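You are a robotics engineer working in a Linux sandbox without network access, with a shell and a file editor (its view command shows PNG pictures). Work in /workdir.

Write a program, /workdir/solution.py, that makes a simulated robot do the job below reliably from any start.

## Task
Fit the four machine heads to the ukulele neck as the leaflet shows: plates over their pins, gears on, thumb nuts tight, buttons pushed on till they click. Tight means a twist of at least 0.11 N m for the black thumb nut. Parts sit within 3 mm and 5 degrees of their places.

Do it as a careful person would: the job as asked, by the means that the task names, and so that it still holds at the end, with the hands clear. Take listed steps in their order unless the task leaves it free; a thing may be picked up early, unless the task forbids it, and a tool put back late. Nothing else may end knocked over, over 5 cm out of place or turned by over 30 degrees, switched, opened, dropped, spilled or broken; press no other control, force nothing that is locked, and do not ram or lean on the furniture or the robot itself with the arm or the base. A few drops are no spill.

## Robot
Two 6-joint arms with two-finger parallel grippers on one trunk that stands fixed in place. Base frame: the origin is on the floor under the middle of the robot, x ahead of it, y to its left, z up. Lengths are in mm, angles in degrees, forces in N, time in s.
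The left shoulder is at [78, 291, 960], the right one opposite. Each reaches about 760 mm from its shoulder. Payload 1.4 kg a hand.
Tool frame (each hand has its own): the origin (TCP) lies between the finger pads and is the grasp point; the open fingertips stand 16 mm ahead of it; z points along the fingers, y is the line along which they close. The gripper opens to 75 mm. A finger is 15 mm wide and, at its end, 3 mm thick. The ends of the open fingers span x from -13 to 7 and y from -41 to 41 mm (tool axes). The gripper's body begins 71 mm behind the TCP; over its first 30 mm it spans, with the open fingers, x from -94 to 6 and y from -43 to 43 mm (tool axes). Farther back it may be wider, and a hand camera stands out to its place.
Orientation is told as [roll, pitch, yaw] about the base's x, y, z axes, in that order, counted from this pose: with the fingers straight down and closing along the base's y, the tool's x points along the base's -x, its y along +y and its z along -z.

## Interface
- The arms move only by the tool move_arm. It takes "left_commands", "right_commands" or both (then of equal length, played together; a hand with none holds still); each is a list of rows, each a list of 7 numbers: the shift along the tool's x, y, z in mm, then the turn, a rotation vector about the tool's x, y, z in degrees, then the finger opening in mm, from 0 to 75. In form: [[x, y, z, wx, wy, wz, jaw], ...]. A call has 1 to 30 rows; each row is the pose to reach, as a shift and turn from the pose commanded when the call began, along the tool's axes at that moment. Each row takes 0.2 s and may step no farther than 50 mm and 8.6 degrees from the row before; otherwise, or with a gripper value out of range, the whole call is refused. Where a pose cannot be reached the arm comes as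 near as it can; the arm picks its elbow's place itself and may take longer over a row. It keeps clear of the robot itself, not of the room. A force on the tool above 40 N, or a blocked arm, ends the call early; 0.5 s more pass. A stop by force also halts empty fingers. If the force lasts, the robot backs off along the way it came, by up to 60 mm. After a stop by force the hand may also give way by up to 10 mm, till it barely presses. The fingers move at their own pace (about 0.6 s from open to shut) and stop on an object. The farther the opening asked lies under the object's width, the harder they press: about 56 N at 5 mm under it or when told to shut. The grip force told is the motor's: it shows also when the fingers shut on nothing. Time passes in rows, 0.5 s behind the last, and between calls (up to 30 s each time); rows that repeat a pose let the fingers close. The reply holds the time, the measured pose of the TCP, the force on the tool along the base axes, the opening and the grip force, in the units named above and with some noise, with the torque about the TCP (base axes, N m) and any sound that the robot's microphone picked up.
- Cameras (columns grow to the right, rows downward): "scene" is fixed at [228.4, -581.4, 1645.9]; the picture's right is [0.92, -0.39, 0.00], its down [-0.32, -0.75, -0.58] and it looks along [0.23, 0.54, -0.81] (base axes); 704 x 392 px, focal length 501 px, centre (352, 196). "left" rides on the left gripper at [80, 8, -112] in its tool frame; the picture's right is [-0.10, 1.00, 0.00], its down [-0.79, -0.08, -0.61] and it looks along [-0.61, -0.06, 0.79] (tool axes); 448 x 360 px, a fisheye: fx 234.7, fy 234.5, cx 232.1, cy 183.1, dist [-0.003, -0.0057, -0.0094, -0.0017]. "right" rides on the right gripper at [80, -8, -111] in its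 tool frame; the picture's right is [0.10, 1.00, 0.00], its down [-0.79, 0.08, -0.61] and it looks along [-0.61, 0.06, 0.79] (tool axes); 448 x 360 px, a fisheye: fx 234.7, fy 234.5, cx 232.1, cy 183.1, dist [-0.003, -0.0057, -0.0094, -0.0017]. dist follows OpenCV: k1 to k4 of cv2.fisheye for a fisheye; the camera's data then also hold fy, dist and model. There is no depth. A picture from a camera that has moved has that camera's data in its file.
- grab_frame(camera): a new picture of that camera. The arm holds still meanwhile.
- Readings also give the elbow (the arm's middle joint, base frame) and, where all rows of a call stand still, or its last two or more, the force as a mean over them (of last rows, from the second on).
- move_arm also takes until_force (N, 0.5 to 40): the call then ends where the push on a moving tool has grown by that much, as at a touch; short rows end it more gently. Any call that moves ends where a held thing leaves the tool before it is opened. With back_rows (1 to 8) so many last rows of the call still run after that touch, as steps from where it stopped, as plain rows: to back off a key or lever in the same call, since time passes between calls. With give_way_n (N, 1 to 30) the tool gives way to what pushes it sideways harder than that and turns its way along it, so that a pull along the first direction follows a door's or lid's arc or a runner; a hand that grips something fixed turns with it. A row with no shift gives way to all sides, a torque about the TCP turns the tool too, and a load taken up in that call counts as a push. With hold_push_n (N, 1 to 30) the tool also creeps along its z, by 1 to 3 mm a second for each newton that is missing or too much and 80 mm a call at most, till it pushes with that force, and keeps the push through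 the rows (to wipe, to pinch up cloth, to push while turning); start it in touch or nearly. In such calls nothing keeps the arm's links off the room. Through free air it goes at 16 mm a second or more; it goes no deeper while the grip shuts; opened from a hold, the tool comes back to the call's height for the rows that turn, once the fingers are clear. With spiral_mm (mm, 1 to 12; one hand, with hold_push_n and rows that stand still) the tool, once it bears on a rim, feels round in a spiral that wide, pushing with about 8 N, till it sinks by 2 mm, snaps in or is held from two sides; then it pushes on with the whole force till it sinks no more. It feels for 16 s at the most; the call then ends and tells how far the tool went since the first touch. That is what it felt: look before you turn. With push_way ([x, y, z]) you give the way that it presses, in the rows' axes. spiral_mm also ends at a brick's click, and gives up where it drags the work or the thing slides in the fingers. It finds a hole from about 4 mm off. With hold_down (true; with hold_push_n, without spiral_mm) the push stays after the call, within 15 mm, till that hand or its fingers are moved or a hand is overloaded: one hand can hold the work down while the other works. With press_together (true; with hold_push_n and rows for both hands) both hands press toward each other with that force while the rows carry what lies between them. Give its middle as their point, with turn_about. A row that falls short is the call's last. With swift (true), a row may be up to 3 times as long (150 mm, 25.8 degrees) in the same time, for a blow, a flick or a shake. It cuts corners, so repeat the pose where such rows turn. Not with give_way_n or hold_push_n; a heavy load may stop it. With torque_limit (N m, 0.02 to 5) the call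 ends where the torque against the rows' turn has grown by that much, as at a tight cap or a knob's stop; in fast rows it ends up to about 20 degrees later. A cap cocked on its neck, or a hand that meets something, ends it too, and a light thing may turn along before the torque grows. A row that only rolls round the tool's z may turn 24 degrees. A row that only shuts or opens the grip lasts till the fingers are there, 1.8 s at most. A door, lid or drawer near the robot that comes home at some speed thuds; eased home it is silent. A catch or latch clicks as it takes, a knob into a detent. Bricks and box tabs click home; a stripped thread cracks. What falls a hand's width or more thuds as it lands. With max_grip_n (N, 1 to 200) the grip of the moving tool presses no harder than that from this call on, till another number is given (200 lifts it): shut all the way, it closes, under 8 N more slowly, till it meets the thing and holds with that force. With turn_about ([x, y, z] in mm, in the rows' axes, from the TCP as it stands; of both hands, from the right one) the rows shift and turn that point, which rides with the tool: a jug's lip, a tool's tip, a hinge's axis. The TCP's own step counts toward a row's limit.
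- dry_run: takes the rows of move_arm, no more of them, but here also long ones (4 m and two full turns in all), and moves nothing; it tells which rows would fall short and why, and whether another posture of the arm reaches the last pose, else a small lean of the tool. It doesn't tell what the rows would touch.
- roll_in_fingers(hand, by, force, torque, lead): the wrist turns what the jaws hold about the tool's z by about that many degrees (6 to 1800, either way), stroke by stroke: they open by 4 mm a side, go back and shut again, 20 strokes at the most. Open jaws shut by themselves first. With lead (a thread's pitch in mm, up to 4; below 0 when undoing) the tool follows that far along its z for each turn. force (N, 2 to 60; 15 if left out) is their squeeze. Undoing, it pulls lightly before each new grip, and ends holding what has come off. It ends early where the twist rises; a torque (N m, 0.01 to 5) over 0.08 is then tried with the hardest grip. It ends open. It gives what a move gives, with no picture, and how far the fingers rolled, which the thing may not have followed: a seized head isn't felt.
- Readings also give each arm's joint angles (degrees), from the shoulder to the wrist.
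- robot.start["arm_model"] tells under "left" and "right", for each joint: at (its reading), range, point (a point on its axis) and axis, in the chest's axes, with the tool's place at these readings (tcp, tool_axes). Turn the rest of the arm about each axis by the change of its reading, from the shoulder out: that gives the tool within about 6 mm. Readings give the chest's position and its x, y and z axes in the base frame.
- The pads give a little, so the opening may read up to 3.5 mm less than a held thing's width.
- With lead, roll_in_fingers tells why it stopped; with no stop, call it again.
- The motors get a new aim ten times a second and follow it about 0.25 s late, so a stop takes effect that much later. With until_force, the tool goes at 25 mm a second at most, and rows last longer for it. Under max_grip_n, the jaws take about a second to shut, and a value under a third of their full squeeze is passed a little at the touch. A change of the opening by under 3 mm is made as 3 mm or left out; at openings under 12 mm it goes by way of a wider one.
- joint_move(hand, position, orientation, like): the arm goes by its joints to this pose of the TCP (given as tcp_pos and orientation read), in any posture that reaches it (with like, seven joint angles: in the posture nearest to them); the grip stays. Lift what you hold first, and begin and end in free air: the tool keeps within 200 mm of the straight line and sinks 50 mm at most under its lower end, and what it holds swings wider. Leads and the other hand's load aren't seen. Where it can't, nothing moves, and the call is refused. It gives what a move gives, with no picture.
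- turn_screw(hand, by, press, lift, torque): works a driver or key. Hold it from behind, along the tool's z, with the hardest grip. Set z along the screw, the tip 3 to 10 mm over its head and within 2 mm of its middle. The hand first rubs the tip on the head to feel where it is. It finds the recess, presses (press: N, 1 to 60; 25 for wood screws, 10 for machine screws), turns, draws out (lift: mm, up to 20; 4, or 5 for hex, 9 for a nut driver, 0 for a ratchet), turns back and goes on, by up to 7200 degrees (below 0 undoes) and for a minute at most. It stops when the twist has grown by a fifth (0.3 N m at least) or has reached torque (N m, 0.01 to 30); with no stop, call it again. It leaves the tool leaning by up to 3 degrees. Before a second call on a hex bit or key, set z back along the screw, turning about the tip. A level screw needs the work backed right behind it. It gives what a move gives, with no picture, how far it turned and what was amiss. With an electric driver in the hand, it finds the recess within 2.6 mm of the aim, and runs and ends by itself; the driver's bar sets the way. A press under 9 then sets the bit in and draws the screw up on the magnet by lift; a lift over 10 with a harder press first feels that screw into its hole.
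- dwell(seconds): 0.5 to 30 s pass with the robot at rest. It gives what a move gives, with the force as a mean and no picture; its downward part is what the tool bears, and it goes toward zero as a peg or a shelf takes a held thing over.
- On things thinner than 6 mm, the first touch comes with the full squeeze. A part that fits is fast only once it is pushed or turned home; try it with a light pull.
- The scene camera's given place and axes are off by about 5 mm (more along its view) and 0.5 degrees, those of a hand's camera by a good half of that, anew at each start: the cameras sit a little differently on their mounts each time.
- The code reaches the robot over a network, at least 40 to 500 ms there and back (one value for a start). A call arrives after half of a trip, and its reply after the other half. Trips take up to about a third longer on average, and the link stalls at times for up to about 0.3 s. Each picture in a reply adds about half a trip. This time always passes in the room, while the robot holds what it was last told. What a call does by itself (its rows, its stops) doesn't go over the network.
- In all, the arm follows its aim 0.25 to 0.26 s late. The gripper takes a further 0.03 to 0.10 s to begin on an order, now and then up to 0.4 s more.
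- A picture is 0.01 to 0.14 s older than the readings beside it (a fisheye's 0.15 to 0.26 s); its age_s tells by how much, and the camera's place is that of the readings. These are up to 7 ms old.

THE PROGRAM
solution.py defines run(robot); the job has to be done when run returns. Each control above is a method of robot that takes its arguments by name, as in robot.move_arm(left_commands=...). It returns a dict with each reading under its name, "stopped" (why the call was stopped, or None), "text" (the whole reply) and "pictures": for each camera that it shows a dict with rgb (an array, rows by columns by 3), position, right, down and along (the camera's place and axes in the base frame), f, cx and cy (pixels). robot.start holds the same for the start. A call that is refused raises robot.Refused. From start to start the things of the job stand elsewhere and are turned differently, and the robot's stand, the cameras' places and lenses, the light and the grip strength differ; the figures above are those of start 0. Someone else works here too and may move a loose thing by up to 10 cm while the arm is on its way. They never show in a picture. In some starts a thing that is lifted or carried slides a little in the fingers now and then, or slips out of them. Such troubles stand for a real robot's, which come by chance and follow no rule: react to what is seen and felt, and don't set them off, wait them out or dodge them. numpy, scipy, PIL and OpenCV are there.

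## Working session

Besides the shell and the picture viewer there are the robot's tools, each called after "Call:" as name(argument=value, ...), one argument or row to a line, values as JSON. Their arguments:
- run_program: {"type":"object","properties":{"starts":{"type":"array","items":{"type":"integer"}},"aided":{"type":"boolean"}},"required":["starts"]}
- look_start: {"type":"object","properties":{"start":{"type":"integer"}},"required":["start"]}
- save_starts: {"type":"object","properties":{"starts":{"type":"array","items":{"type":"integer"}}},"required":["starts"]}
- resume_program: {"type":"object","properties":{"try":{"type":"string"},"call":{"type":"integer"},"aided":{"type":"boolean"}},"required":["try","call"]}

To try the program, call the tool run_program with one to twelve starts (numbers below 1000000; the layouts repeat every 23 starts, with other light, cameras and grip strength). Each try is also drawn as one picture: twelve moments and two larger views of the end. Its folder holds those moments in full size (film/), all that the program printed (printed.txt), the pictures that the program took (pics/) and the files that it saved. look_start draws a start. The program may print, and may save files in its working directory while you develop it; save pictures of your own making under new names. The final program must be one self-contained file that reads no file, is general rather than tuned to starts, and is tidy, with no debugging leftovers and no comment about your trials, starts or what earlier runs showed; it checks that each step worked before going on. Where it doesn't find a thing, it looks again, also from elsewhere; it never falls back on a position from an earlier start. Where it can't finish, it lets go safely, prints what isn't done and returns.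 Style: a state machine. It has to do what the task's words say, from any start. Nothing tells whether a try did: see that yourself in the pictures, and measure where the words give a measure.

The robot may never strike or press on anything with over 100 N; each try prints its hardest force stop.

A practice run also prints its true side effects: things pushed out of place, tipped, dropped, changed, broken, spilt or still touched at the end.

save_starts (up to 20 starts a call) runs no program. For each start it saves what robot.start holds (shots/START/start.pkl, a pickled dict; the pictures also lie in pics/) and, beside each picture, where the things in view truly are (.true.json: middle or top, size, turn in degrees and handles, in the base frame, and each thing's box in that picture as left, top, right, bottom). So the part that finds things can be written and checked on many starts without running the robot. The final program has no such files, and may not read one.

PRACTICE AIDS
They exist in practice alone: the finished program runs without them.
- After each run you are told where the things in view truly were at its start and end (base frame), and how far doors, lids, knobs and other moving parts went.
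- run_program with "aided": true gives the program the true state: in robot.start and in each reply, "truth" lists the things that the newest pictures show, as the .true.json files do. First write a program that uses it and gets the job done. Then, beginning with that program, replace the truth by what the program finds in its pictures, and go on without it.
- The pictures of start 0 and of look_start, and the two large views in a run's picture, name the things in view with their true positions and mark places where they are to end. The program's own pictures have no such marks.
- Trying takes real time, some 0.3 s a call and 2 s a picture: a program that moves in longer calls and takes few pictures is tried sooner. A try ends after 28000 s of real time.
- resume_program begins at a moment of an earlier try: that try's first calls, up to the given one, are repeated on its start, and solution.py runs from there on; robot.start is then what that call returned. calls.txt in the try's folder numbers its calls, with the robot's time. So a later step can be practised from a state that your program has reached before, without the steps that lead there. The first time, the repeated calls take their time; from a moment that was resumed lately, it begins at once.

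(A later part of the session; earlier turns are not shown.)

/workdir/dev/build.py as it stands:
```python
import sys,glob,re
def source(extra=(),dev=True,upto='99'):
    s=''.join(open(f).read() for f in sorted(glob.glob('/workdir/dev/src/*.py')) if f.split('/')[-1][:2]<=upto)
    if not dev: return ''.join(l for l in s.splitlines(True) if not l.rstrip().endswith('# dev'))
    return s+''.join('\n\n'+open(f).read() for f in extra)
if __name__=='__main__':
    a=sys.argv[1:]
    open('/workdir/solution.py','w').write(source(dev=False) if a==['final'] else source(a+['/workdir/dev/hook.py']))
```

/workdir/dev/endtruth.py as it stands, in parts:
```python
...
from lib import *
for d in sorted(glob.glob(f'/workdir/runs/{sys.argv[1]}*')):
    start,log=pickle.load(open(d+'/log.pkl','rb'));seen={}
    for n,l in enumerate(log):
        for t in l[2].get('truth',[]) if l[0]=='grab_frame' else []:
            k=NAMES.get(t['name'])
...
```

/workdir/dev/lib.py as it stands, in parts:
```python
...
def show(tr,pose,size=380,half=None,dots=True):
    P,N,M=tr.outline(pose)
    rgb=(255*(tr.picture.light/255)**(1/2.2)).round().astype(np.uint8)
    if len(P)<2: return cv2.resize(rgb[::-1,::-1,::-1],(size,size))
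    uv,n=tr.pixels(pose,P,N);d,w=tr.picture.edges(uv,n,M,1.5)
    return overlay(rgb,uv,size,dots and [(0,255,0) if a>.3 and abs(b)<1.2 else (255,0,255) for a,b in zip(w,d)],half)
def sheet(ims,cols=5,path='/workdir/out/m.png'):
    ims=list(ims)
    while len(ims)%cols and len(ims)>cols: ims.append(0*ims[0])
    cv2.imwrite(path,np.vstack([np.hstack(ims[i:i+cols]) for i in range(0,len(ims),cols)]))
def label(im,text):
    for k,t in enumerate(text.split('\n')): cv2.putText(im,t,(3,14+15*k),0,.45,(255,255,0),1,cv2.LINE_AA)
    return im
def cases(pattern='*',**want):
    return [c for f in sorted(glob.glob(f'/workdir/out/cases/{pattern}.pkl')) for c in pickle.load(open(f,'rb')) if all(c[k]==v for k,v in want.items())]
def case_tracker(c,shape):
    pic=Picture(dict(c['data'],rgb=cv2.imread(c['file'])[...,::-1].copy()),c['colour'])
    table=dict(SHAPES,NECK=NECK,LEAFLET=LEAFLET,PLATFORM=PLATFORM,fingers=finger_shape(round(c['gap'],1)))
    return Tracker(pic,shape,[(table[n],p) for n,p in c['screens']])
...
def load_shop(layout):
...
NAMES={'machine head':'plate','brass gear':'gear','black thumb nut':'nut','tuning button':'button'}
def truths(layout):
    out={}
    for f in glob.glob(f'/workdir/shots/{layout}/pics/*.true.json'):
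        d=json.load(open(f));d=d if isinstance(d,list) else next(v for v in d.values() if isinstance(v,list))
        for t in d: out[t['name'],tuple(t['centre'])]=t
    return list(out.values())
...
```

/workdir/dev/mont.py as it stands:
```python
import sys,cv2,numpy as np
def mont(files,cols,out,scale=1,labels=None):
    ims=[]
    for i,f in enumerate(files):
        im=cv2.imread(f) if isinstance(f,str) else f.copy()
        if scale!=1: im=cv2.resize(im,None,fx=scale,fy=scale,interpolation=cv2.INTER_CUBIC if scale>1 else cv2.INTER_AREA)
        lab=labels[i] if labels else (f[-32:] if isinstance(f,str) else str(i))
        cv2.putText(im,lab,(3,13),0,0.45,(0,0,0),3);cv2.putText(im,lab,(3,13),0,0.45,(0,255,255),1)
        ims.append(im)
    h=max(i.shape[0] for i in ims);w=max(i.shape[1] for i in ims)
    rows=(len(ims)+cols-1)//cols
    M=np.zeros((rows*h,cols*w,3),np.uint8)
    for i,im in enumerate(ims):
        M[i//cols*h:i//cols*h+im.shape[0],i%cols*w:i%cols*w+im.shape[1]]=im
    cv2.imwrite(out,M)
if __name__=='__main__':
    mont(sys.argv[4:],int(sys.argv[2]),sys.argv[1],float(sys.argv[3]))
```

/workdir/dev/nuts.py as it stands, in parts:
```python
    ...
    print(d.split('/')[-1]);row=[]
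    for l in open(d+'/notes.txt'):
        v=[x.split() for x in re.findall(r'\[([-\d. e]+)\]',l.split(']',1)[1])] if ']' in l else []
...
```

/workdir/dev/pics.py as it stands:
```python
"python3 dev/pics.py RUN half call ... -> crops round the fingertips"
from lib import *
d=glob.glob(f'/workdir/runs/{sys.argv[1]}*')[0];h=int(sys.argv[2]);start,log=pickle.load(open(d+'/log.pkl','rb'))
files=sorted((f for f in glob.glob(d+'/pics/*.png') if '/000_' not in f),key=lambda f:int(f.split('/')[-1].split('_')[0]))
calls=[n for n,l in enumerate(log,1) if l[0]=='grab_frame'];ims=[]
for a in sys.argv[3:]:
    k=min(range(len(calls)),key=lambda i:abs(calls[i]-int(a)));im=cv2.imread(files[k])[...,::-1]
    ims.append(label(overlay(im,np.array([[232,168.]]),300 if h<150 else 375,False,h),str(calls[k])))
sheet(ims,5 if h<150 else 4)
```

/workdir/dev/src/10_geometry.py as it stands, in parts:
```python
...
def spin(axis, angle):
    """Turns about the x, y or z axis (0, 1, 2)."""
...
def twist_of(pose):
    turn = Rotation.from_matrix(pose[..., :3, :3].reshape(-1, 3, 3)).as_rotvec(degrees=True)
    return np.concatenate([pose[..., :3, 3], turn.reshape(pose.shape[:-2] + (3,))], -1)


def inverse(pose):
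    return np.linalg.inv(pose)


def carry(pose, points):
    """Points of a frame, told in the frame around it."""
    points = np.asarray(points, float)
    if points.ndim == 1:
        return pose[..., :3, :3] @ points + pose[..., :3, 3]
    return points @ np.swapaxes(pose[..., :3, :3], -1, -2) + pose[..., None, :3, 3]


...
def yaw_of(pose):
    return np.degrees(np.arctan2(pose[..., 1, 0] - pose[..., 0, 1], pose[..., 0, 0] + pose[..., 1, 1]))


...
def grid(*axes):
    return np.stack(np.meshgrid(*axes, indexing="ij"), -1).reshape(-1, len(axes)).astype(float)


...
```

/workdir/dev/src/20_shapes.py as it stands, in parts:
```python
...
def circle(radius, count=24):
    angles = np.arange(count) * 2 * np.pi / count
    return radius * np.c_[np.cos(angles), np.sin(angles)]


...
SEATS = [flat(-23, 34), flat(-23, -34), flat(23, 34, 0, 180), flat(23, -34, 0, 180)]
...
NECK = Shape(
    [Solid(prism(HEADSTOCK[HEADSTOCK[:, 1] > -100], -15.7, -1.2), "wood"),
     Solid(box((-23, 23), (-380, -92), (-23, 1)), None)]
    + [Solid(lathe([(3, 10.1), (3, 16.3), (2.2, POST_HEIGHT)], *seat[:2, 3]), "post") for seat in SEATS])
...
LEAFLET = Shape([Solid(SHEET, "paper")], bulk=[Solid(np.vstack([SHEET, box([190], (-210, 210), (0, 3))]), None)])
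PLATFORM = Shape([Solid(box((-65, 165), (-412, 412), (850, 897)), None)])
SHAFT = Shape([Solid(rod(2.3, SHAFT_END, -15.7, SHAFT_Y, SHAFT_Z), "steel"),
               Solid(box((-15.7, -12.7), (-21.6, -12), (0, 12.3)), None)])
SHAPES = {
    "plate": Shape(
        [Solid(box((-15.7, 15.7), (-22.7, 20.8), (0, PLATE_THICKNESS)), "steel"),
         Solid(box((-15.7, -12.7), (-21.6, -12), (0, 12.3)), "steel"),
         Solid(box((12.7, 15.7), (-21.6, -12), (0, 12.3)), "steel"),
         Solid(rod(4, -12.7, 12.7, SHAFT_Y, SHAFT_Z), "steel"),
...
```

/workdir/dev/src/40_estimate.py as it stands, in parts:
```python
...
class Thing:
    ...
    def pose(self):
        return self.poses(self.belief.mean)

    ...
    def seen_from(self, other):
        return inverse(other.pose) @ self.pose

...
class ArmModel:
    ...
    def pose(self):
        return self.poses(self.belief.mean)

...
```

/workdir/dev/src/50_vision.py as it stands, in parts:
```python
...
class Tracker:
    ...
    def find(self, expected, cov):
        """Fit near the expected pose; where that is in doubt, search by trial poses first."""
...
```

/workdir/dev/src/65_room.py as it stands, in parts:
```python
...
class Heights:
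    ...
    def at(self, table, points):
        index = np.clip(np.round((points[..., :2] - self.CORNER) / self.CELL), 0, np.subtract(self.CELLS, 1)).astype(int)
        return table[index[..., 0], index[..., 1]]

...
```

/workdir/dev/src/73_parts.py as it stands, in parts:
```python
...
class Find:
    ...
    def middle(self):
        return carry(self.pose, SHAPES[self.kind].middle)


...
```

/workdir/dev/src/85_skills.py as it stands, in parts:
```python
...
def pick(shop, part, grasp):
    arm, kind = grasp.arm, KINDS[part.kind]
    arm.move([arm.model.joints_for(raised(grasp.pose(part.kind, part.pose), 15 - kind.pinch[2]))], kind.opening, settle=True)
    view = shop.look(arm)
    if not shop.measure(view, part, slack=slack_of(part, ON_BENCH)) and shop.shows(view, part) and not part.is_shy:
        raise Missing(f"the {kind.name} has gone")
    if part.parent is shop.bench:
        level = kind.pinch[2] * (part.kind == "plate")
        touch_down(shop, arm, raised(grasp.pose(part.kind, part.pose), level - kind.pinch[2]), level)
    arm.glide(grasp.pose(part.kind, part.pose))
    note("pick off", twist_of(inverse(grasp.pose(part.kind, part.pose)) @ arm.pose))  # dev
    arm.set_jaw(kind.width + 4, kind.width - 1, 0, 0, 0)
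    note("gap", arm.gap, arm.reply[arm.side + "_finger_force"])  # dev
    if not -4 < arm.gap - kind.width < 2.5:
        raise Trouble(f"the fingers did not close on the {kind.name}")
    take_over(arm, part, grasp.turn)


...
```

```bash
cd /workdir && cat > dev/yaws.py <<'E'
"history of each seated plate's true yaw"
from lib import *
import re
for d in sorted(glob.glob(f'/workdir/runs/{sys.argv[1]}*')):
    start,log=pickle.load(open(d+'/log.pkl','rb'));H={}
    states=[(int(m[1]),m[2]) for m in re.finditer(r'\[(\d+) t=\d+\] STATE (\w+)',open(d+'/notes.txt').read())]
    for n,l in enumerate(log,1):
        for t in l[2].get('truth',[]) if l[0]=='grab_frame' else []:
            if NAMES.get(t['name'])=='plate' and 794<t['centre'][2]<799:
                k=next((k for k in H if np.linalg.norm(np.subtract(k,t['centre'][:2]))<8),tuple(t['centre'][:2]))
                h=H.setdefault(k,[])
                if not h or h[-1][1]!=t['yaw']: h.append((n,t['yaw'],[s for c,s in states if c<n][-1][:5]))
    print(d.split('/')[-1])
    for k,h in H.items(): print('  ',k,' '.join(f'{n}{s}:{y:.0f}' for n,y,s in h))
E
python3 dev/yaws.py 028; python3 -c "
import json;d=json.load(open('/workdir/shots/0/pics/000_scene.true.json'));d=d if isinstance(d,list) else d
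print(str(d)[:1500])"; ls start0/pics runs/028_start29
```

```text
028_start25
   (410.0, -58.0) 117check:-90 225appro:-92 337tight:-93 844check:-94
   (410.0, -125.0) 136check:-90 241check:-89 246pick:-92 251check:-93
   (480.0, -55.0) 169check:89 273check:90 540tight:91 561tight:90 621check:89
   (480.0, -123.0) 203check:90 718tight:87 739tight:88 762tight:87
028_start29
   (410.0, -57.0) 85check:-90 384tight:-91 397tight:-90 409appro:-91
   (410.0, -126.0) 106check:-90 258check:-93 461tight:-92 482tight:-90 512appro:-91 742check:-90
   (480.0, -55.0) 149check:89 291check:88
   (480.0, -123.0) 183check:90 314check:87 650tight:88 682tight:87
028_start30
   (460.0, 43.0) 110check:-90 403tight:-89
   (460.0, -25.0) 129check:-90 476tight:-89 487tight:-87 496tight:-89
   (530.0, 45.0) 201check:89 550tight:93
   (530.0, -24.0) 282check:90 637tight:92 653tight:93
028_start33
   (460.0, 43.0) 161check:-90
   (460.0, -25.0) 185check:-90 336check:-91 556tight:-92
   (530.0, 44.0) 256check:88 605tight:93
   (530.0, -23.0) 297check:89 681tight:93
{'time_s': 0.0, 'things': [{'name': 'machine head', 'centre': [460.0, -7.0, 746.0], 'size': [44.0, 13.0, 56.0], 'yaw': -80.0, 'tilt': 90, 'foot_top_z': [740.0, 753.0], 'box': [340, 193, 363, 215]}, {'name': 'brass gear', 'centre': [596.0, -118.0, 744.0], 'size': [24.0, 23.0, 8.0], 'yaw': 20.0, 'tilt': 0, 'foot_top_z': [740.0, 748.0], 'box': [420, 218, 432, 230]}, {'name': 'machine head', 'centre': [416.0, -94.0, 746.0], 'size': [44.0, 13.0, 56.0], 'yaw': -85.0, 'tilt': 90, 'foot_top_z': [740.0, 753.0], 'box': [334, 231, 360, 255]}, {'name': 'brass gear', 'centre': [430.0, 139.0, 744.0], 'size': [24.0, 23.0, 8.0], 'yaw': 40.0, 'tilt': 0, 'foot_top_z': [740.0, 748.0], 'box': [306, 156, 317, 167]}, {'name': 'machine head', 'centre': [391.0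, -170.0, 746.0], 'size': [44.0, 13.0, 56.0], 'yaw': -99.0, 'tilt': 90, 'foot_top_z': [740.0, 753.0], 'box': [334, 266, 363, 290]}, {'name': 'brass gear', 'centre': [319.0, 33.0, 744.0], 'size': [24.0, 23.0, 8.0], 'yaw': -169.0, 'tilt': 0, 'foot_top_z': [740.0, 748.0], 'box': [273, 206, 286, 217]}, {'name': 'machine head', 'centre': [460.0, -239.0, 746.0], 'size': [44.0, 13.0, 56.0], 'yaw': -95.0, 'tilt': 90, 'foot_top_z': [740.0, 753.0], 'box': [382, 282, 410, 308]}, {'name': 'brass gear', 'centre': [682.0, 237.0, 744.0], 'size': [24.0, 23.0, 8.0], 'yaw': 16.0, 'tilt': 0, 'foot_top_z': [740.0, 748.0], 'box': [386, 100, 396, 109]}, {'name': 'tuning button', 'centre': [480.0, 186.0, 744.0], 'size': [27.0, 9.0, 27.0], 'yaw': -77.0, 'tilt': 90, 'f
runs/028_start29:
calls.txt
film
film.png
log.pkl
notes.txt
pics
printed.txt
solution.py

start0/pics:
000_left.json
000_left.png
000_right.json
000_right.png
000_scene.json
000_scene.png
```

View /workdir/start0/pics/000_scene.png

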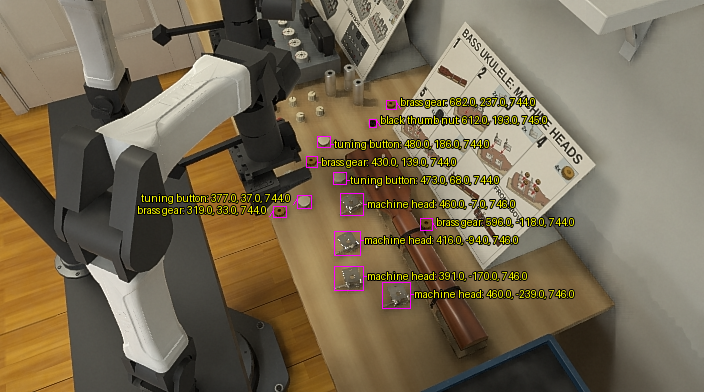

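```bash
cd /workdir && cat > dev/t6.py <<'E'
from lib import *
NY={'25':0.2,'29':0.2,'30':-0.3,'33':-0.3}
res=[]
for c in cases('028*',where='neck'):
    if c['kind'] not in('nut',): continue
    loc=inverse(c['neck'])@c['camera']@c['pose'];seat=min(SEATS,key=lambda s:np.linalg.norm(s[:2,3]-loc[:2,3]))
    e=inverse(c['camera'])@c['neck']@seat;m=carry(c['neck']@seat,SHAPES['plate'].middle)
    tr=min([t for t in c['truth'] if NAMES.get(t['name'])=='plate'],key=lambda t:np.linalg.norm(np.array(t['centre'])-m),default=None)
    if not tr: continue
    ty=(tr['yaw']+90-NY[c['run'][-2:]]+90)%180-90
    row=[c['call'],ty]
    for sh in (SHAPES['plate'],SHAFT):
        c2=dict(c,screens=[(n,p) for n,p in c['screens'] if not(n=='plate' and np.linalg.norm(p[:3,3]-e[:3,3])<10)]+[('nut',c['pose'])])
        t=case_tracker(c2,sh);g=t.find(e,np.diag(np.square([.6,.6,.5,.3,.3,2.5])))
        row+=[g.count,g.support,twist_of(inverse(e)@g.pose)[5]]
    res.append(row)
res=np.array(res)
for k,n in((2,'plate'),(5,'shaft')):
    for lo in (.4,.6):
        ok=(res[:,k]>=8)&(res[:,k+1]>lo);err=res[ok,k+2]-res[ok,1]
        print(n,lo,ok.sum(),len(res),'count',np.median(res[ok,k]),'err',np.percentile(err,[0,5,25,50,75,95,100]),'truth sd',res[ok,1].std())
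E
python3 dev/t6.py
```

```text
plate 0.4 114 114 count 98.5 err [-1.44 -0.98 -0.29  0.18  0.63  1.51  2.23] truth sd 2.0597044136157376
plate 0.6 114 114 count 98.5 err [-1.44 -0.98 -0.29  0.18  0.63  1.51  2.23] truth sd 2.0597044136157376
shaft 0.4 101 114 count 26.0 err [-7.2  -1.42 -0.01  0.86  1.65  4.68  6.1 ] truth sd 1.896175317636066
shaft 0.6 88 114 count 26.0 err [-7.2  -1.04  0.06  0.9   1.67  4.99  6.1 ] truth sd 1.7145068773978795
```

```bash
cd /workdir && cat > dev/t7.py <<'E'
from lib import *
NY={'25':0.2,'29':0.2,'30':-0.3,'33':-0.3};ims=[]
for c in cases('028*',where='hand',kind='button'):
    loc=inverse(c['neck'])@c['camera']@c['pose'];k=min(range(4),key=lambda k:np.linalg.norm(carry(SEATS[k],(-50,-17,0))[:2]-loc[:2,3]));seat=SEATS[k]
    if np.linalg.norm(carry(seat,(-55,-17,5))-loc[:3,3])>25: continue
    e=inverse(c['camera'])@c['neck']@seat;m=carry(c['neck']@seat,SHAPES['plate'].middle)
    tr=min([t for t in c['truth'] if NAMES.get(t['name'])=='plate'],key=lambda t:np.linalg.norm(np.array(t['centre'])-m),default=None)
    ty=(tr['yaw']+90-NY[c['run'][-2:]]+90)%180-90
    c2=dict(c,screens=[(n,p) for n,p in c['screens'] if not(n=='plate' and np.linalg.norm(p[:3,3]-e[:3,3])<10)]+[('button',c['pose'])])
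    t=case_tracker(c2,SHAPES['plate']);g=t.find(e,np.diag(np.square([1.5,1.5,1.5,.5,.5,2.5])))
    print(c['run'][-2:],c['call'],c['side'][0],k,g.count,round(g.support,2),twist_of(inverse(e)@g.pose).round(1)[[0,1,2,5]],round(ty,1))
    if (c['run'][-2:],c['call']) in {('25',790),('33',852),('30',790),('29',790)} or len(ims)<8 and k==3 and c['call']%3==0: ims.append(label(show(t,g.pose,380,90),f"{c['run']} {c['call']}"))
sheet(ims[:8],4)
E
python3 dev/t7.py | awk 'NR%3==0'
```

```text
25 790 r 0 44 0.84 [ 0.1 -0.7 -0.  -4.2] -3.2
25 893 l 1 5 0.0 [-0.6  2.9 -3.4  4. ] -3.2
25 903 l 1 40 0.5 [ 0.2 -1.1  1.8  1.7] -3.2
25 918 l 1 4 0.0 [-0.1 -0.2 -4.7 -6.1] -3.2
25 976 r 2 173 0.83 [-0.4 -0.3 -0.2 -0.9] -1.2
25 985 r 2 172 0.8 [-0.4 -0.2 -0.2 -1.1] -1.2
25 1033 r 3 166 0.82 [-0.5 -0.4 -0.8 -2.3] -3.2
29 708 r 0 45 0.84 [ 0.2 -0.8  0.3 -1. ] -1.2
29 731 r 1 53 0.92 [ 0.9 -1.   0.3 -1.2] -1.2
29 770 r 2 172 0.78 [-0.4 -0.1 -0.2 -2.8] -2.2
29 825 r 3 163 0.88 [-0.3 -0.3 -0.3 -2.4] -3.2
30 718 l 0 46 0.72 [ 0.4 -1.1  0.5  0.5] 1.3
30 754 r 1 48 0.83 [ 0.2 -1.   0.7  0.9] 1.3
30 781 l 2 137 0.66 [ 0.8 -0.7  0.9  2.2] 3.3
30 819 r 3 151 0.81 [-1.1 -0.9 -0.3  2.7] 3.3
30 824 r 3 141 0.59 [-0.6 -1.2  0.3  3. ] 3.3
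30 840 r 3 152 0.4 [-2.3 -0.4 -1.   2. ] 3.3
30 856 r 3 142 0.38 [-2.1 -0.2 -0.7  2.5] 3.3
33 761 l 0 41 0.68 [-0.9 -0.8 -0.2 -0.6] 0.3
33 796 r 1 49 0.92 [ 0.6 -1.   0.  -2.5] -1.7
33 851 l 2 144 0.7 [ 0.  -0.6  0.3  2.7] 3.3
33 890 r 3 112 0.66 [-3.2  1.2 -3.2  1.3] 3.3
33 899 r 3 153 0.33 [-1.6  0.  -0.5  1.8] 3.3
33 915 r 3 141 0.4 [-0.6  0.1 -1.3  2.7] 3.3
33 934 r 3 159 0.44 [-2.3 -0.  -1.   1.8] 3.3
33 969 r 3 162 0.43 [-2.   0.2 -0.5  2.3] 3.3
33 988 r 3 144 0.38 [-1.6  0.1 -0.8  2.3] 3.3
33 1007 r 3 152 0.47 [-2.  -0.2 -0.5  2.3] 3.3
33 1039 r 3 157 0.39 [-2.3  0.1 -1.2  1.8] 3.3
33 1052 r 3 144 0.47 [ 1.2 -0.6 -0.1  3.3] 3.3
33 1074 r 3 140 0.42 [-1.7  0.  -1.3  3.3] 3.3
33 1106 l 3 137 0.77 [-1.4 -0.3 -0.5  3. ] 3.3
33 1112 l 3 114 0.75 [-1.9 -0.4 -0.   3.4] 3.3
```

View /workdir/out/m.png

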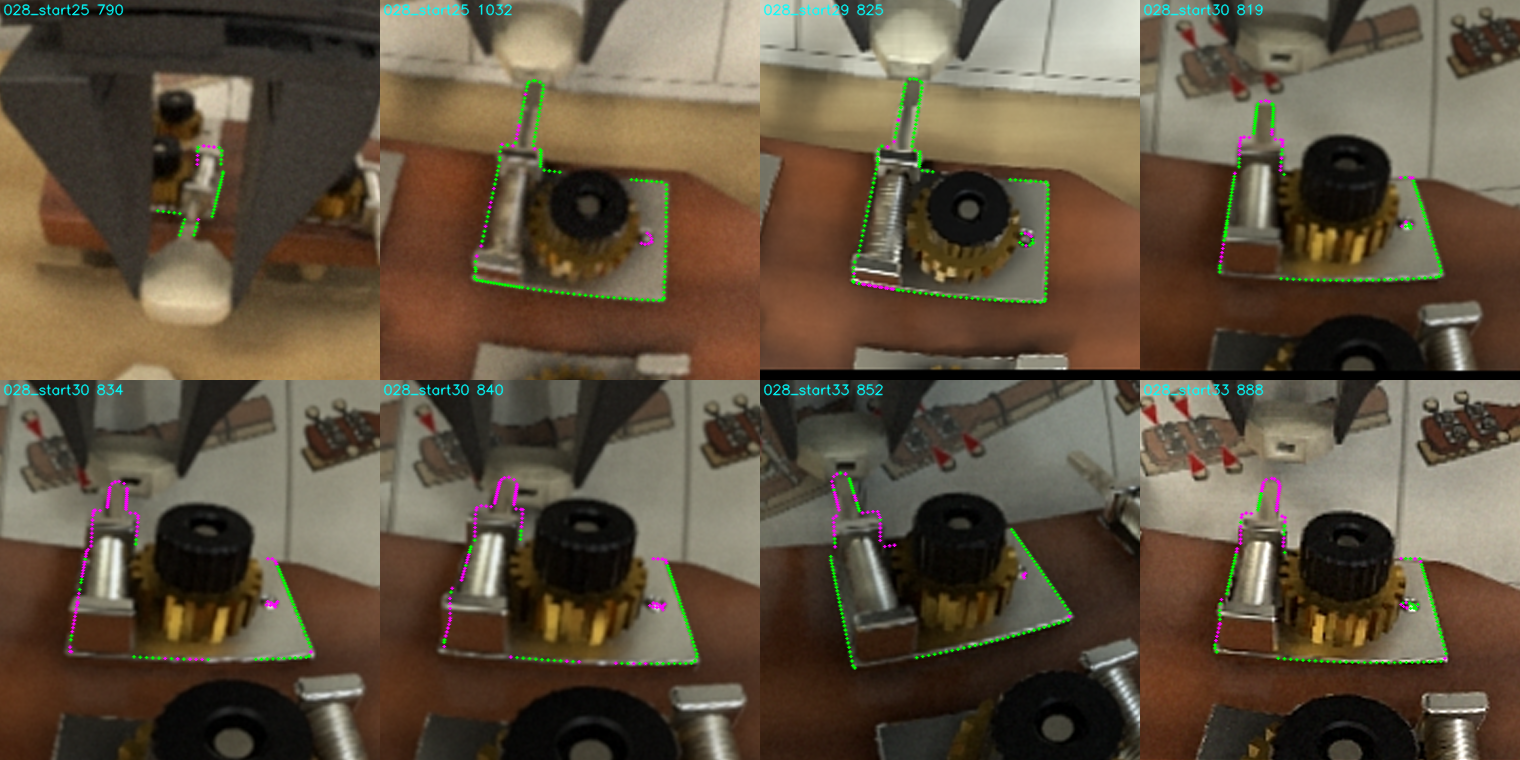

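```bash
cd /workdir && cat dev/mock.py | head -70; python3 dev/pics.py 028_start33 110 70 76 82 88 94
```

```text
"state machine on a kinematic fake robot with stubbed vision: catches slips of the pen and planning dead ends"
import lib,sys,random
from lib import *
L=int(sys.argv[1]);P=float(sys.argv[2]) if len(sys.argv)>2 else 0;verbose=len(sys.argv)>3
rnd=random.Random(L)
shop=load_shop(L);real=[p for k in KINDS for p in sorted(shop.loose([k]),key=lambda p:-p.trust)[:4]]
class Fake:
    class Refused(Exception): pass
    def __init__(s): s.start=shop.robot.start;s.r={k:v for k,v in s.start.items() if k!='pictures'};s.r['stopped']=None;s.rows=0;s.pose={a:read_pose(s.start,a) for a in SIDES};s.strokes=0
    def move_arm(s,**k):
        side='left' if 'left_commands' in k else 'right';rows=np.array(k[side+'_commands']);s.rows+=len(rows)+4
        s.pose[side]=p=s.pose[side]@twisted(rows[-1,:6]);r=dict(s.r)
        r[side+'_tcp_pos']=p[:3,3];r[side+'_orientation']=Rotation.from_matrix((p@spin(1,-180))[:3,:3]).as_euler('xyz',degrees=True)
        r[side+'_finger_gap']=max(rows[-1,6],KINDS[job.part.kind].width-1.5) if job.part is not None and STATE not in('slide_out','make_room') else rows[-1,6]
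        r[side+'_wrist_torque']=[0,0,.3];r['heard']='snap';r[side+'_force']=[0,0,2.];r['stopped']='force' if rnd.random()<P/25 else None
        if r['stopped'] and rnd.random()<.3: r[side+'_finger_gap']=0
        s.r=r;return r
robot=Fake();shop.robot=robot
for a in shop.arms: a.robot=robot
job=Job.__new__(Job);lib.Shop=lambda r:shop;Job.__init__(job,robot)
STATE=''
def note(*a):
    global STATE
    if a[0]=='STATE': STATE=a[1]
    if a[0]=='PLAN': print(f'{a[1]}{a[2]}',a[3][:2].round().astype(int),f'{a[4][0]}{a[6]:.0f}{"" if a[7] else "via"}:{a[8]:.0f}/{a[9]:.0f}',end=' | ' if not verbose else '\n',flush=True)
    elif a[0] in('SLIDE','LEAFLET'): print(a[0],*[np.round(x) if x is not None else x for x in a[1:]],end=' | ')
    elif verbose and a[0]=='STATE': print(' >',a[1])
lib.note=note
class V: anchored=True
lib.survey=lambda s:None;lib.take_stock=lambda *a:[]
type(shop).look=lambda s,arm:V()
type(shop).measure=lambda s,*a,**k:rnd.random()>P
type(shop).shows=lambda s,*a:True
type(shop).note_touch=lambda *a:None
lib.confirm=lambda s,v,p:rnd.random()>P
def look_round(s,kinds,c,reach,enough):
    found=[p for p in s.loose(kinds,.5)];enough(found);return found
lib.look_round=look_round
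NutTurner.height=lambda s:0
ButtonPusher.is_captive=(lambda f:lambda s:f(s) or True)(ButtonPusher.is_captive)
Arm.strain=lambda s,*a:np.zeros(6)
t=time.time();print('LAYOUT',L);job.run();print(f'sim {robot.rows*.2:.0f} cpu {time.time()-t:.0f}')
```

View /workdir/out/m.png

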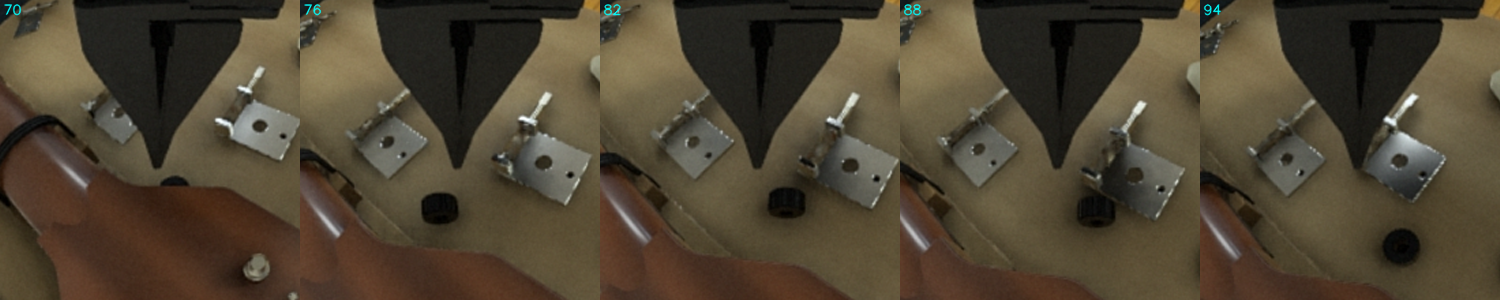

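```bash
cd /workdir && (seq 0 22 | SOL=028_start33 xargs -P2 -I{} sh -c 'python3 dev/mock.py {} > out/mock_{}.txt 2>&1') ; for L in $(seq 0 22); do echo "L$L: $(tr '|' '\n' < out/mock_$L.txt | grep -B1 SLIDE | grep -v '^--' | tr '\n' ' ' | tr -s ' ' | cut -c1-330) $(grep -o 'LEAFLET' out/mock_$L.txt) $(grep -o 'Not done.*' out/mock_$L.txt) via=$(grep -o via out/mock_$L.txt | wc -l)"; done
```

```text
L0:   Not done: brass gear 4, thumb nut 4, tuning button 4 via=4
L1:    via=5
L2:  button2 [302 -53] l-30:inf/inf SLIDE 9.0 [25. 43. 0.] button3 [ 243 -137] l-30:inf/inf SLIDE 12.0 [ 50. -87. 0.]    via=6
L3:  LEAFLET  via=4
L4: plateaside [ 377 -305] l-30:inf/inf SLIDE 38.0 [-48. -13. 0.]    via=4
L5: nutaside [609 -59] l-30:inf/inf SLIDE 20.0 [ -0. -130. 0.] nut3 [551 244] l-30:inf/inf SLIDE 11.0 [-13. -48. 0.]    via=5
L6:    via=4
L7:  buttonaside [437 49] l-30:inf/inf SLIDE 11.0 [-25. 43. 0.]  LEAFLET  via=4
L8:  plateaside [ 365 -428] l-30:inf/inf SLIDE inf None plateaside [ 365 -428] l-30:inf/inf SLIDE inf None plate2 [ 301 -285] l-30:inf/inf SLIDE 11.0 [ 0. 50. 0.] plate3 [ 365 -428] l-30:inf/inf SLIDE inf None plate3 [ 365 -428] l-30:inf/inf SLIDE inf None plate3 [ 365 -428] l-30:inf/inf SLIDE inf None plate3 [ 365 -428] l-30:inf/in LEAFLET Not done: machine head plate 4, brass gear 4, thumb nut 4, tuning button 4 via=3
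L9:  gear3 [747 177] l-30:inf/inf SLIDE 24.0 [-49. -49. 0.]    via=5
L10: nutaside [463 -85] l-30:inf/inf SLIDE 13.0 [-43. -25. 0.]    via=3
L11:    via=4
L12:  plateaside [ 420 -370] l-30:inf/inf SLIDE inf None plateaside [ 420 -370] l-30:inf/inf SLIDE inf None nutaside [539 -72] l-30:inf/inf SLIDE 19.0 [ -0. -70. 0.] plate3 [ 420 -370] l-30:inf/inf SLIDE inf None plate3 [ 420 -370] l-30:inf/inf SLIDE inf None plate3 [ 420 -370] l-30:inf/inf SLIDE inf None plate3 [ 420 -370] l-30:inf/  Not done: machine head plate 4, brass gear 4, thumb nut 4, tuning button 4 via=3
L13:    via=6
L14:  plate1 [ 170 -435] l-30:inf/inf SLIDE inf None plate1 [ 103 -536] l-30:inf/inf SLIDE inf None plate1 [ 214 -359] l-30:inf/inf SLIDE 10.0 [50. 0. 0.] plate2 [ 170 -435] l-30:inf/inf SLIDE 24.0 [141. 141. 0.] plate3 [ 103 -536] l-30:inf/inf SLIDE inf None plate3 [ 103 -536] l-30:inf/inf SLIDE inf None plate3 [ 103 -536] l-30:inf/ LEAFLET Not done: machine head plate 4, brass gear 4, thumb nut 4, tuning button 4 via=1
L15: gearaside [583 37] l-30:inf/inf SLIDE 14.0 [ 0. 30. 0.]    via=4
L16:    via=3
L17:    via=3
L18:  button3 [393 78] l-30:inf/inf SLIDE 8.0 [30. 0. 0.] button3 [423 78] l-30:inf/inf SLIDE 8.0 [30. 0. 0.] button3 [453 78] l-30:inf/inf SLIDE 8.0 [30. 0. 0.] button3 [483 78] l-30:inf/inf SLIDE 8.0 [29. 8. 0.] button3 [512 86] l-30:inf/inf SLIDE 8.0 [-26. 15. 0.] button3 [486 101] l-30:inf/inf SLIDE 8.0 [ 0. 30. 0.] button3 [486   Not done: tuning button 4 via=5
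L19:    via=5
L20:  gearaside [595 36] l-30:inf/inf SLIDE 13.0 [ 0. 50. 0.] gear3 [744 86] l-30:inf/inf SLIDE 19.0 [-48. 13. 0.] nut3 [763 132] l-30:inf/inf SLIDE 19.0 [-70. 0. 0.]    via=4
L21:  gearaside [ 588 -121] l-30:inf/inf SLIDE 21.0 [ 18. -68. 0.]    via=6
L22:    via=4
```

```bash
cd /workdir && for L in 0 8 12 14 18; do echo "== $L"; tr '|' '\n' < out/mock_$L.txt | tr -s ' ' | awk '!s[$0]++' | tr '\n' '|' | cut -c1-1100; echo; done; cat > dev/map.py <<'E'
"python3 dev/map.py L x y half ... top view of what the shop knows"
from lib import *
ims=[]
A=list(map(int,sys.argv[1:]))
for L,x,y,h in zip(*[iter(A)]*4):
    shop=load_shop(L);H=shop.heights;S=500;z=S/2/h
    px=grid(np.arange(S),np.arange(S));w=np.c_[x-(px[:,0]-S/2)/z,y-(px[:,1]-S/2)/z]
    top=sum(H.at(l,w)*1.0 for l in H.layers);im=np.zeros((S*S,3));im[:]=60;im[H.at(H.bare,w)]=(110,150,170)
    hi=np.max([H.at(l,w)*(k+1) for k,l in enumerate(H.layers)],0);im[hi>0]=cv2.applyColorMap((hi[hi>0]*20).astype(np.uint8)[:,None],cv2.COLORMAP_JET)[:,0]
    im=im.reshape(S,S,3).astype(np.uint8);f=lambda p:np.c_[S/2-(p[:,1]-y)*z,S/2-(p[:,0]-x)*z].astype(np.int32)
    for sh,p,c in [(NECK,shop.neck.pose,(40,60,160)),(LEAFLET,shop.leaflet.pose,(255,255,255)),(PLATFORM,np.eye(4),(0,0,0))]+[(p.shape,p.pose,(0,255,0) if p.trust>.55 else (255,0,255)) for p in shop.parts]:
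        for s in sh.body: cv2.polylines(im,[cv2.convexHull(f(carry(p,s.corners)))],True,c,1,cv2.LINE_AA)
    for p in shop.parts: cv2.putText(im,f'{p.kind[0]}{p.trust:.2f}',tuple(map(int,f(p.middle[None])[0]+(8,-8))),0,.4,(255,255,255),1,cv2.LINE_AA)
    for a in shop.arms: cv2.circle(im,tuple(map(int,f(a.linkage.foot[None])[0])),8,(0,0,255),-1)
    ims.append(label(im,f'L{L}'))
sheet(ims,3)
E
python3 dev/map.py 0 550 100 280 8 380 -300 250 12 420 -280 250 14 220 -400 280 18 400 100 280
```

```text
== 0
LAYOUT 0|plateaside [454 -1] l35via:20/5 | buttonaside [465 74] r40via:19/6 | plate0 [412 -91] l20:7/4 | plate1 [ 458 -233] r20:7/3 | plate2 [ 390 -167] r10via:16/2 | plate2 [ 399 -108] l20:7/3 | plate3 [342 -30] r10via:18/2 | plate3 [348 -36] l30:9/4 | gear0 [422 146] l15:5/3 | gear1 [312 37] r20:6/3 | gear2 [667 248] l30:9/5 | search: no brass gear is to be seen|search: no brass gear is to be seen|nut0 [600 203] l20:6/3 | nut1 [564 142] l20:8/4 | nut2 [507 121] l40:11/6 | button0 [470 194] l10:5/2 | button1 [371 42] r10:5/2 | button2 [411 87] l35:10/5 | Not done: brass gear 4, thumb nut 4, tuning button 4|sim 947 cpu 14|

== 8
LAYOUT 8|LEAFLET [ 94. -135. -50. -0. 0. 6.] | gearaside [373 -59] l-5via:17/5 | plateaside [ 365 -428] l-30:inf/inf | SLIDE inf None | approach: no hand can take the machine head plate|plateaside [ 365 -428] l-30:inf/inf |plate0 [ 321 -198] r10:5/2 | plate1 [ 296 -130] r5:5/2 | plate2 [ 301 -285] l-30:inf/inf | SLIDE 11.0 [ 0. 50. 0.] | plate2 [ 301 -235] r5via:14/2 | plate2 [ 249 -147] l10:5/2 | plate3 [ 365 -428] l-30:inf/inf |plate3 [ 365 -428] l-30:inf/inf |gear0 [319 82] l10:5/2 | gear1 [376 63] r10:5/2 | gear2 [294 -12] r10:5/2 | nut0 [331 141] l10:5/2 | nut1 [329 34] r10:5/2 | nut2 [649 144] l35:9/4 | button0 [267 75] r-10:9/4 | button1 [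 359 -119] l40:11/6 | button2 [269 137] l-10via:19/4 | button2 [273 39] l25:7/4 | Not done: machine head plate 4, brass gear 4, thumb nut 4, tuning button 4|sim 936 cpu 24|

== 12
LAYOUT 12|plateaside [402 -32] l40via:19/5 | buttonaside [422 27] l45via:20/7 | plateaside [ 420 -370] l-30:inf/inf | SLIDE inf None | approach: no hand can take the machine head plate|plateaside [ 420 -370] l-30:inf/inf |nutaside [539 -72] l-30:inf/inf | SLIDE 19.0 [ -0. -70. 0.] | plate0 [ 336 -275] r10:5/2 | plate1 [ 341 -209] r10:5/2 | plate2 [330 33] l15:8/4 | plate3 [ 420 -370] l-30:inf/inf |plate3 [ 420 -370] l-30:inf/inf |gear0 [527 152] l10:5/2 | gear1 [ 260 -133] r10:5/2 | gear2 [448 76] l25:8/4 | nut0 [515 90] l10:5/2 | nut1 [263 74] r10:5/2 | nut2 [621 138] l25:8/4 | button0 [326 -45] l10:5/2 | button1 [395 75] r10:5/3 | button2 [290 130] l-5via:19/3 | button2 [372 66] l30:8/4 | Not done: machine head plate 4, brass gear 4, thumb nut 4, tuning button 4|sim 929 cpu 27|

== 14
LAYOUT 14|LEAFLET [ 86. -35. -50. 0. -0. 6.] | plate0 [ 295 -339] r10:6/3 | plate1 [ 170 -435] l-30:inf/inf | SLIDE inf None | approach: no hand can take the machine head plate|plate1 [ 103 -536] l-30:inf/inf |plate1 [ 214 -359] l-30:inf/inf | SLIDE 10.0 [50. 0. 0.] | plate1 [ 264 -359] r10:5/3 | plate2 [ 170 -435] l-30:inf/inf | SLIDE 24.0 [141. 141. 0.] | plate2 [ 312 -294] r20via:16/4 | plate2 [ 468 -165] r10:5/3 | plate3 [ 103 -536] l-30:inf/inf |plate3 [ 103 -536] l-30:inf/inf |gear0 [ 520 -137] r10:5/2 | gear1 [ 348 -118] r10:5/2 | gear2 [ 394 -277] r35:12/7 | nut0 [ 496 -219] r10:5/2 | nut1 [ 565 -215] r10:5/2 | nut2 [476 14] r15:5/3 | button0 [ 418 -202] r10:5/2 | button1 [ 421 -125] r10:5/2 | button2 [ 361 -229] r20:7/3 | Not done: machine head plate 4, brass gear 4, thumb nut 4, tuning button 4|sim 874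 cpu 18|

== 18
LAYOUT 18|make_room: the left arm does not reach there|buttonaside [444 217] l35via:18/5 | nutaside [403 278] l-10via:19/6 | plate0 [455 144] l10:5/2 | plate1 [530 125] l15:7/4 | plate2 [574 65] r45via:19/5 | plate2 [459 117] l10:5/2 | plate3 [628 -45] r40via:20/6 | plate3 [429 165] l10:5/2 | gear0 [479 413] l10:5/3 | gear1 [324 273] l10:5/2 | gear2 [532 461] l5:6/3 | gear3 [503 194] l-10:11/6 | nut0 [442 436] l10:5/2 | nut1 [388 224] l10:5/2 | nut2 [432 42] l10:5/2 | nut3 [204 281] l-30:22/12 | button0 [316 151] l10:5/2 | button1 [360 126] l10:5/2 | button2 [257 228] l10via:28/3 | button2 [411 132] l45:19/5 | button3 [393 78] l-30:inf/inf | SLIDE 8.0 [30. 0. 0.] | button3 [423 78] l-30:inf/inf | button3 [453 78] l-30:inf/inf | button3 [483 78] l-30:inf/inf | SLIDE 8.0 [29. 8. 0.] | button3 [512 86] l-30:inf/inf | SLIDE 8.0 [-26. 15. 0.] | button3 [486 101] l-30:inf/inf | SLIDE 8.0 [ 0. 30. 0.] | button3 [486 131] l-30:inf/inf | SLIDE 8.0 [-26. -15. 0.] | button3 [460 116] l-30:inf/inf | button3 [490 116] l-30:inf/inf | SLIDE 8.0 [-30. 0. 0.] | Not done: tuning button 4|sim 1403 cpu 
```

View /workdir/out/m.png

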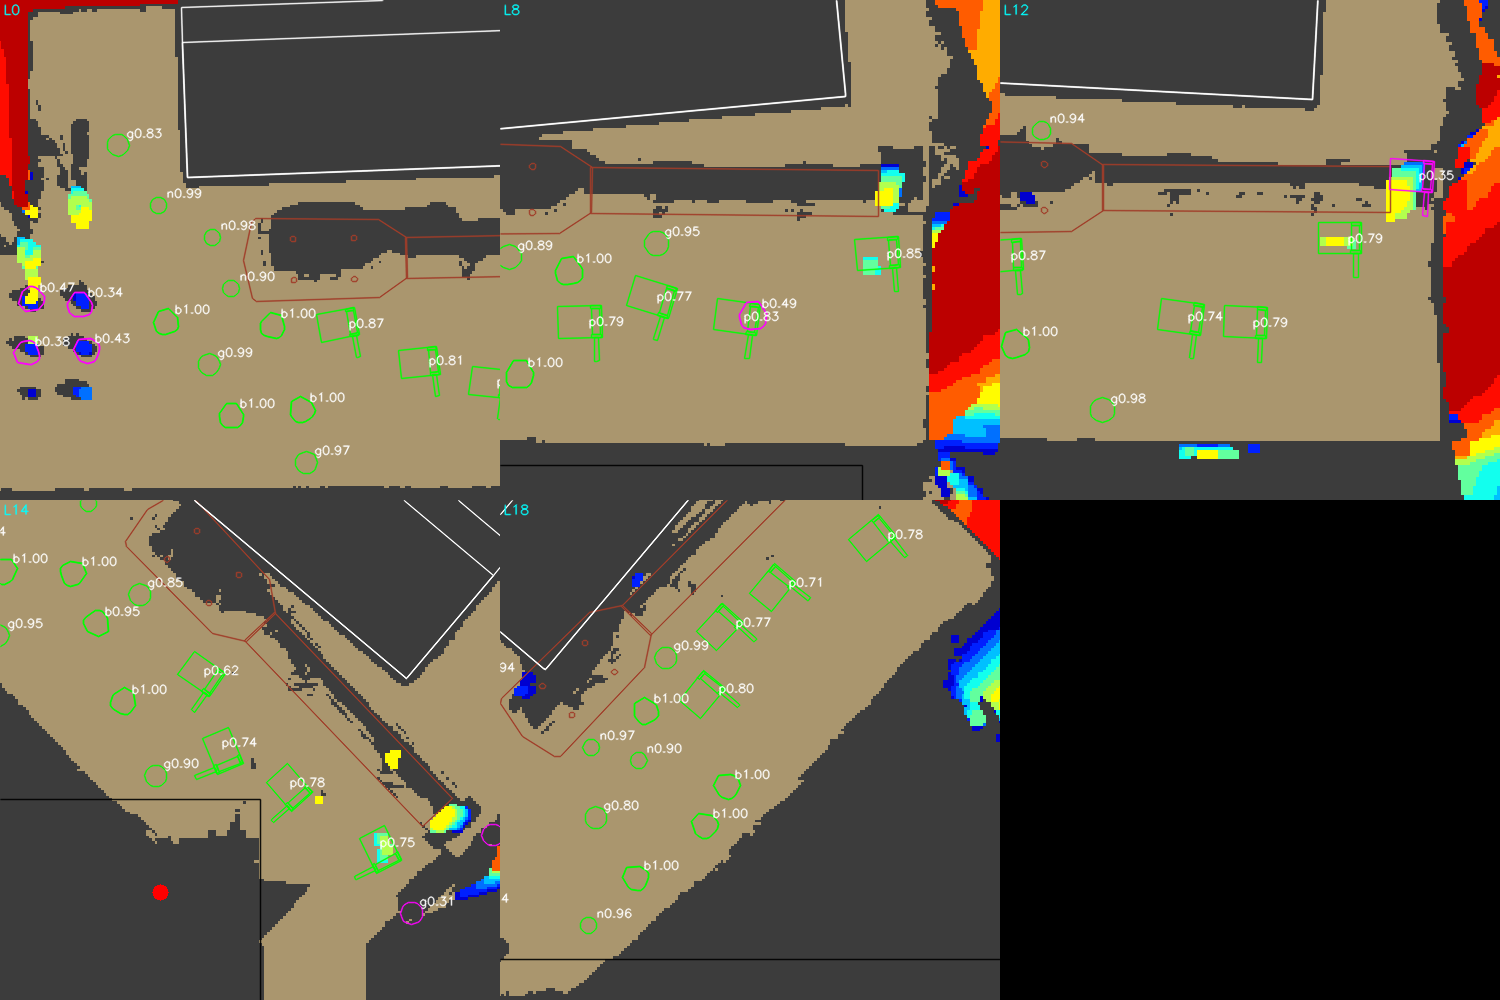

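```bash
cd /workdir && cat > dev/t8.py <<'E'
from lib import *
for L in range(23):
    shop=load_shop(L);t=[t for t in truths(L) if 'leaflet' in t['name']]
    m=carry(shop.leaflet.pose@spin(1,30),(0,0,148));n=shop.neck.pose
    gs=[t for t in truths(L) if t['name'] in NAMES]
    print(L,'neck',n[:2,3].round(),round(yaw_of(n)),'leaf',twist_of(shop.leaflet.seen_from(shop.neck))[[0,1,5]].round(),m.round(),round(yaw_of(shop.leaflet.pose)),[(x['centre'],x['yaw']) for x in t][:2])
E
python3 dev/t8.py; cat dev/refresh.py
```

```text
0 neck [540.  17.] 1 leaf [ 99. -59.   1.] [713. -37. 863.] 2 []
1 neck [562. -38.] 1 leaf [  76. -131.   -4.] [ 713. -173.  861.] -3 []
2 neck [ 438. -109.] -3 leaf [101. -86.  -1.] [ 608. -205.  869.] -3 []
3 neck [485.   4.] -1 leaf [ 50. -86.   6.] [607. -76. 870.] 5 []
4 neck [445.   9.] 0 leaf [101. -59.  -0.] [620. -51. 863.] 0 []
5 neck [540. -41.] 0 leaf [104. -77.   1.] [ 718. -116.  860.] 1 []
6 neck [440. -87.] 0 leaf [100. -65.  -1.] [ 614. -153.  872.] -1 []
7 neck [498.   7.] 0 leaf [ 59. -77.   3.] [631. -66. 863.] 3 []
8 neck [441. -49.] -1 leaf [  74. -137.    6.] [ 588. -179.  861.] 5 []
9 neck [537. -57.] -2 leaf [101. -62.   1.] [ 710. -124.  862.] -1 []
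10 neck [503.  11.] 0 leaf [ 71. -56.   2.] [648. -42. 861.] 2 []
11 neck [544.  10.] 0 leaf [ 75. -14.   1.] [694.  -2. 863.] 1 []
12 neck [483. -40.] 0 leaf [ 99. -92.  -3.] [ 655. -137.  863.] -3 []
13 neck [448.   9.] 0 leaf [100. -53.  -1.] [622. -46. 866.] -1 []
14 neck [ 425. -347.] -46 leaf [ 56. -38.   6.] [ 492. -462.  868.] -40 []
15 neck [538. -56.] -2 leaf [ 99. -86.   1.] [ 709. -146.  864.] -1 []
16 neck [448. -41.] 0 leaf [  81. -101.    6.] [ 602. -135.  862.] 6 []
17 neck [553. -50.] -1 leaf [  73. -122.   -1.] [ 697. -177.  862.] -3 []
18 neck [479. 292.] 45 leaf [  51. -191.    5.] [698. 251. 866.] 50 []
19 neck [442. -93.] 0 leaf [103. -62.   0.] [ 618. -157.  865.] 0 []
20 neck [534. -46.] 0 leaf [  90. -122.   -3.] [ 698. -173.  870.] -3 []
21 neck [539. -42.] 0 leaf [ 98. -74.   1.] [ 711. -115.  866.] 1 []
22 neck [558. -60.] -2 leaf [  50. -185.   -3.] [ 675. -253.  866.] -5 []
from lib import *
import sys
for L in map(int,sys.argv[1:]):
    t=time.time();shop=load_views(L);find_leaflet(shop);shop.heights=Heights(shop);shop.heights.leave_out([])
    take_stock(shop,shop.survey,KINDS,shop.neck.pose[:3,3],480)
    state=dict(start=shop.robot.start,mean=shop.belief.mean,
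        arms={(a.side,n):shop.belief.mean[shop.belief.blocks[a.side,n]] for a in shop.arms for n in ArmModel.DOUBTS},
        bench=shop.bench.pose,neck=shop.neck.pose,leaflet=shop.leaflet.pose,parts=[(p.kind,p.pose,p.trust) for p in shop.parts],
        heights={k:v for k,v in shop.heights.__dict__.items()})
    pickle.dump(state,open(f'/workdir/out/shops/{L}.pkl','wb'));print(L,round(time.time()-t),flush=True)
```

View /workdir/shots/18/pics/000_scene.png

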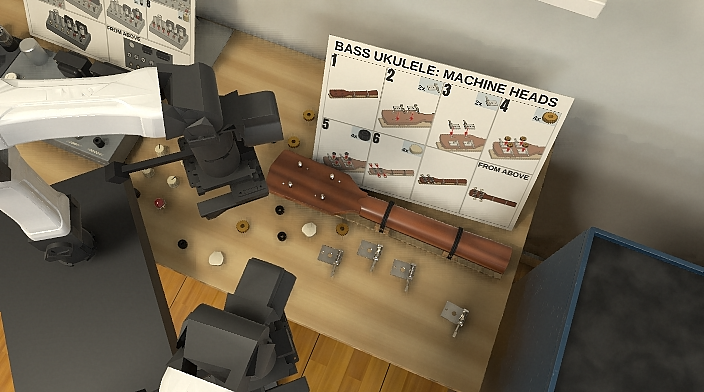

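```bash
cd /workdir && cat > dev/slips.py <<'E'
from lib import *
for d in sorted(glob.glob(f'/workdir/runs/{sys.argv[1]}*')):
    start,log=pickle.load(open(d+'/log.pkl','rb'))
    for n,l in enumerate(log):
        s=l[2].get('stopped')
        if s and 'left the tool' in s:
            side='left' if 'left hand' in s else 'right'
            k=max(i for i in range(n) if log[i][2][side+'_finger_force']<15)+1
            print(d.split('/')[-1],n+1,s[:32],'gripped at',k+1,'gap',log[k][2][side+'_finger_gap'])
            for i in range(k,n+1): print('    ',i+1,log[i][0][:4],round(log[i][2]['t']-log[k][2]['t'],1),np.round(np.subtract(log[i][2][side+'_tcp_pos'],log[k][2][side+'_tcp_pos'])),len(log[i][1].get(side+'_commands',[])) if isinstance(log[i][1],dict) else '')
E
python3 dev/slips.py 02
```

```text
Traceback (most recent call last):
  File "/workdir/dev/slips.py", line 3, in <module>
    start,log=pickle.load(open(d+'/log.pkl','rb'))
                          ~~~~^^^^^^^^^^^^^^^^^^^
FileNotFoundError: [Errno 2] No such file or directory: '/workdir/runs/020_start0/log.pkl'
```

```bash
cd /workdir && for r in 026 027 028; do python3 dev/slips.py $r; done
```

```text
Traceback (most recent call last):
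  File "/workdir/dev/slips.py", line 8, in <module>
    k=max(i for i in range(n) if log[i][2][side+'_finger_force']<15)+1
      ~~~^^^^^^^^^^^^^^^^^^^^^^^^^^^^^^^^^^^^^^^^^^^^^^^^^^^^^^^^^^^
  File "/workdir/dev/slips.py", line 8, in <genexpr>
    k=max(i for i in range(n) if log[i][2][side+'_finger_force']<15)+1
                                 ~~~~~~~~~^^^^^^^^^^^^^^^^^^^^^^
KeyError: 'right_finger_force'
Traceback (most recent call last):
  File "/workdir/dev/slips.py", line 8, in <module>
    k=max(i for i in range(n) if log[i][2][side+'_finger_force']<15)+1
      ~~~^^^^^^^^^^^^^^^^^^^^^^^^^^^^^^^^^^^^^^^^^^^^^^^^^^^^^^^^^^^
  File "/workdir/dev/slips.py", line 8, in <genexpr>
    k=max(i for i in range(n) if log[i][2][side+'_finger_force']<15)+1
                                 ~~~~~~~~~^^^^^^^^^^^^^^^^^^^^^^
KeyError: 'right_finger_force'
```

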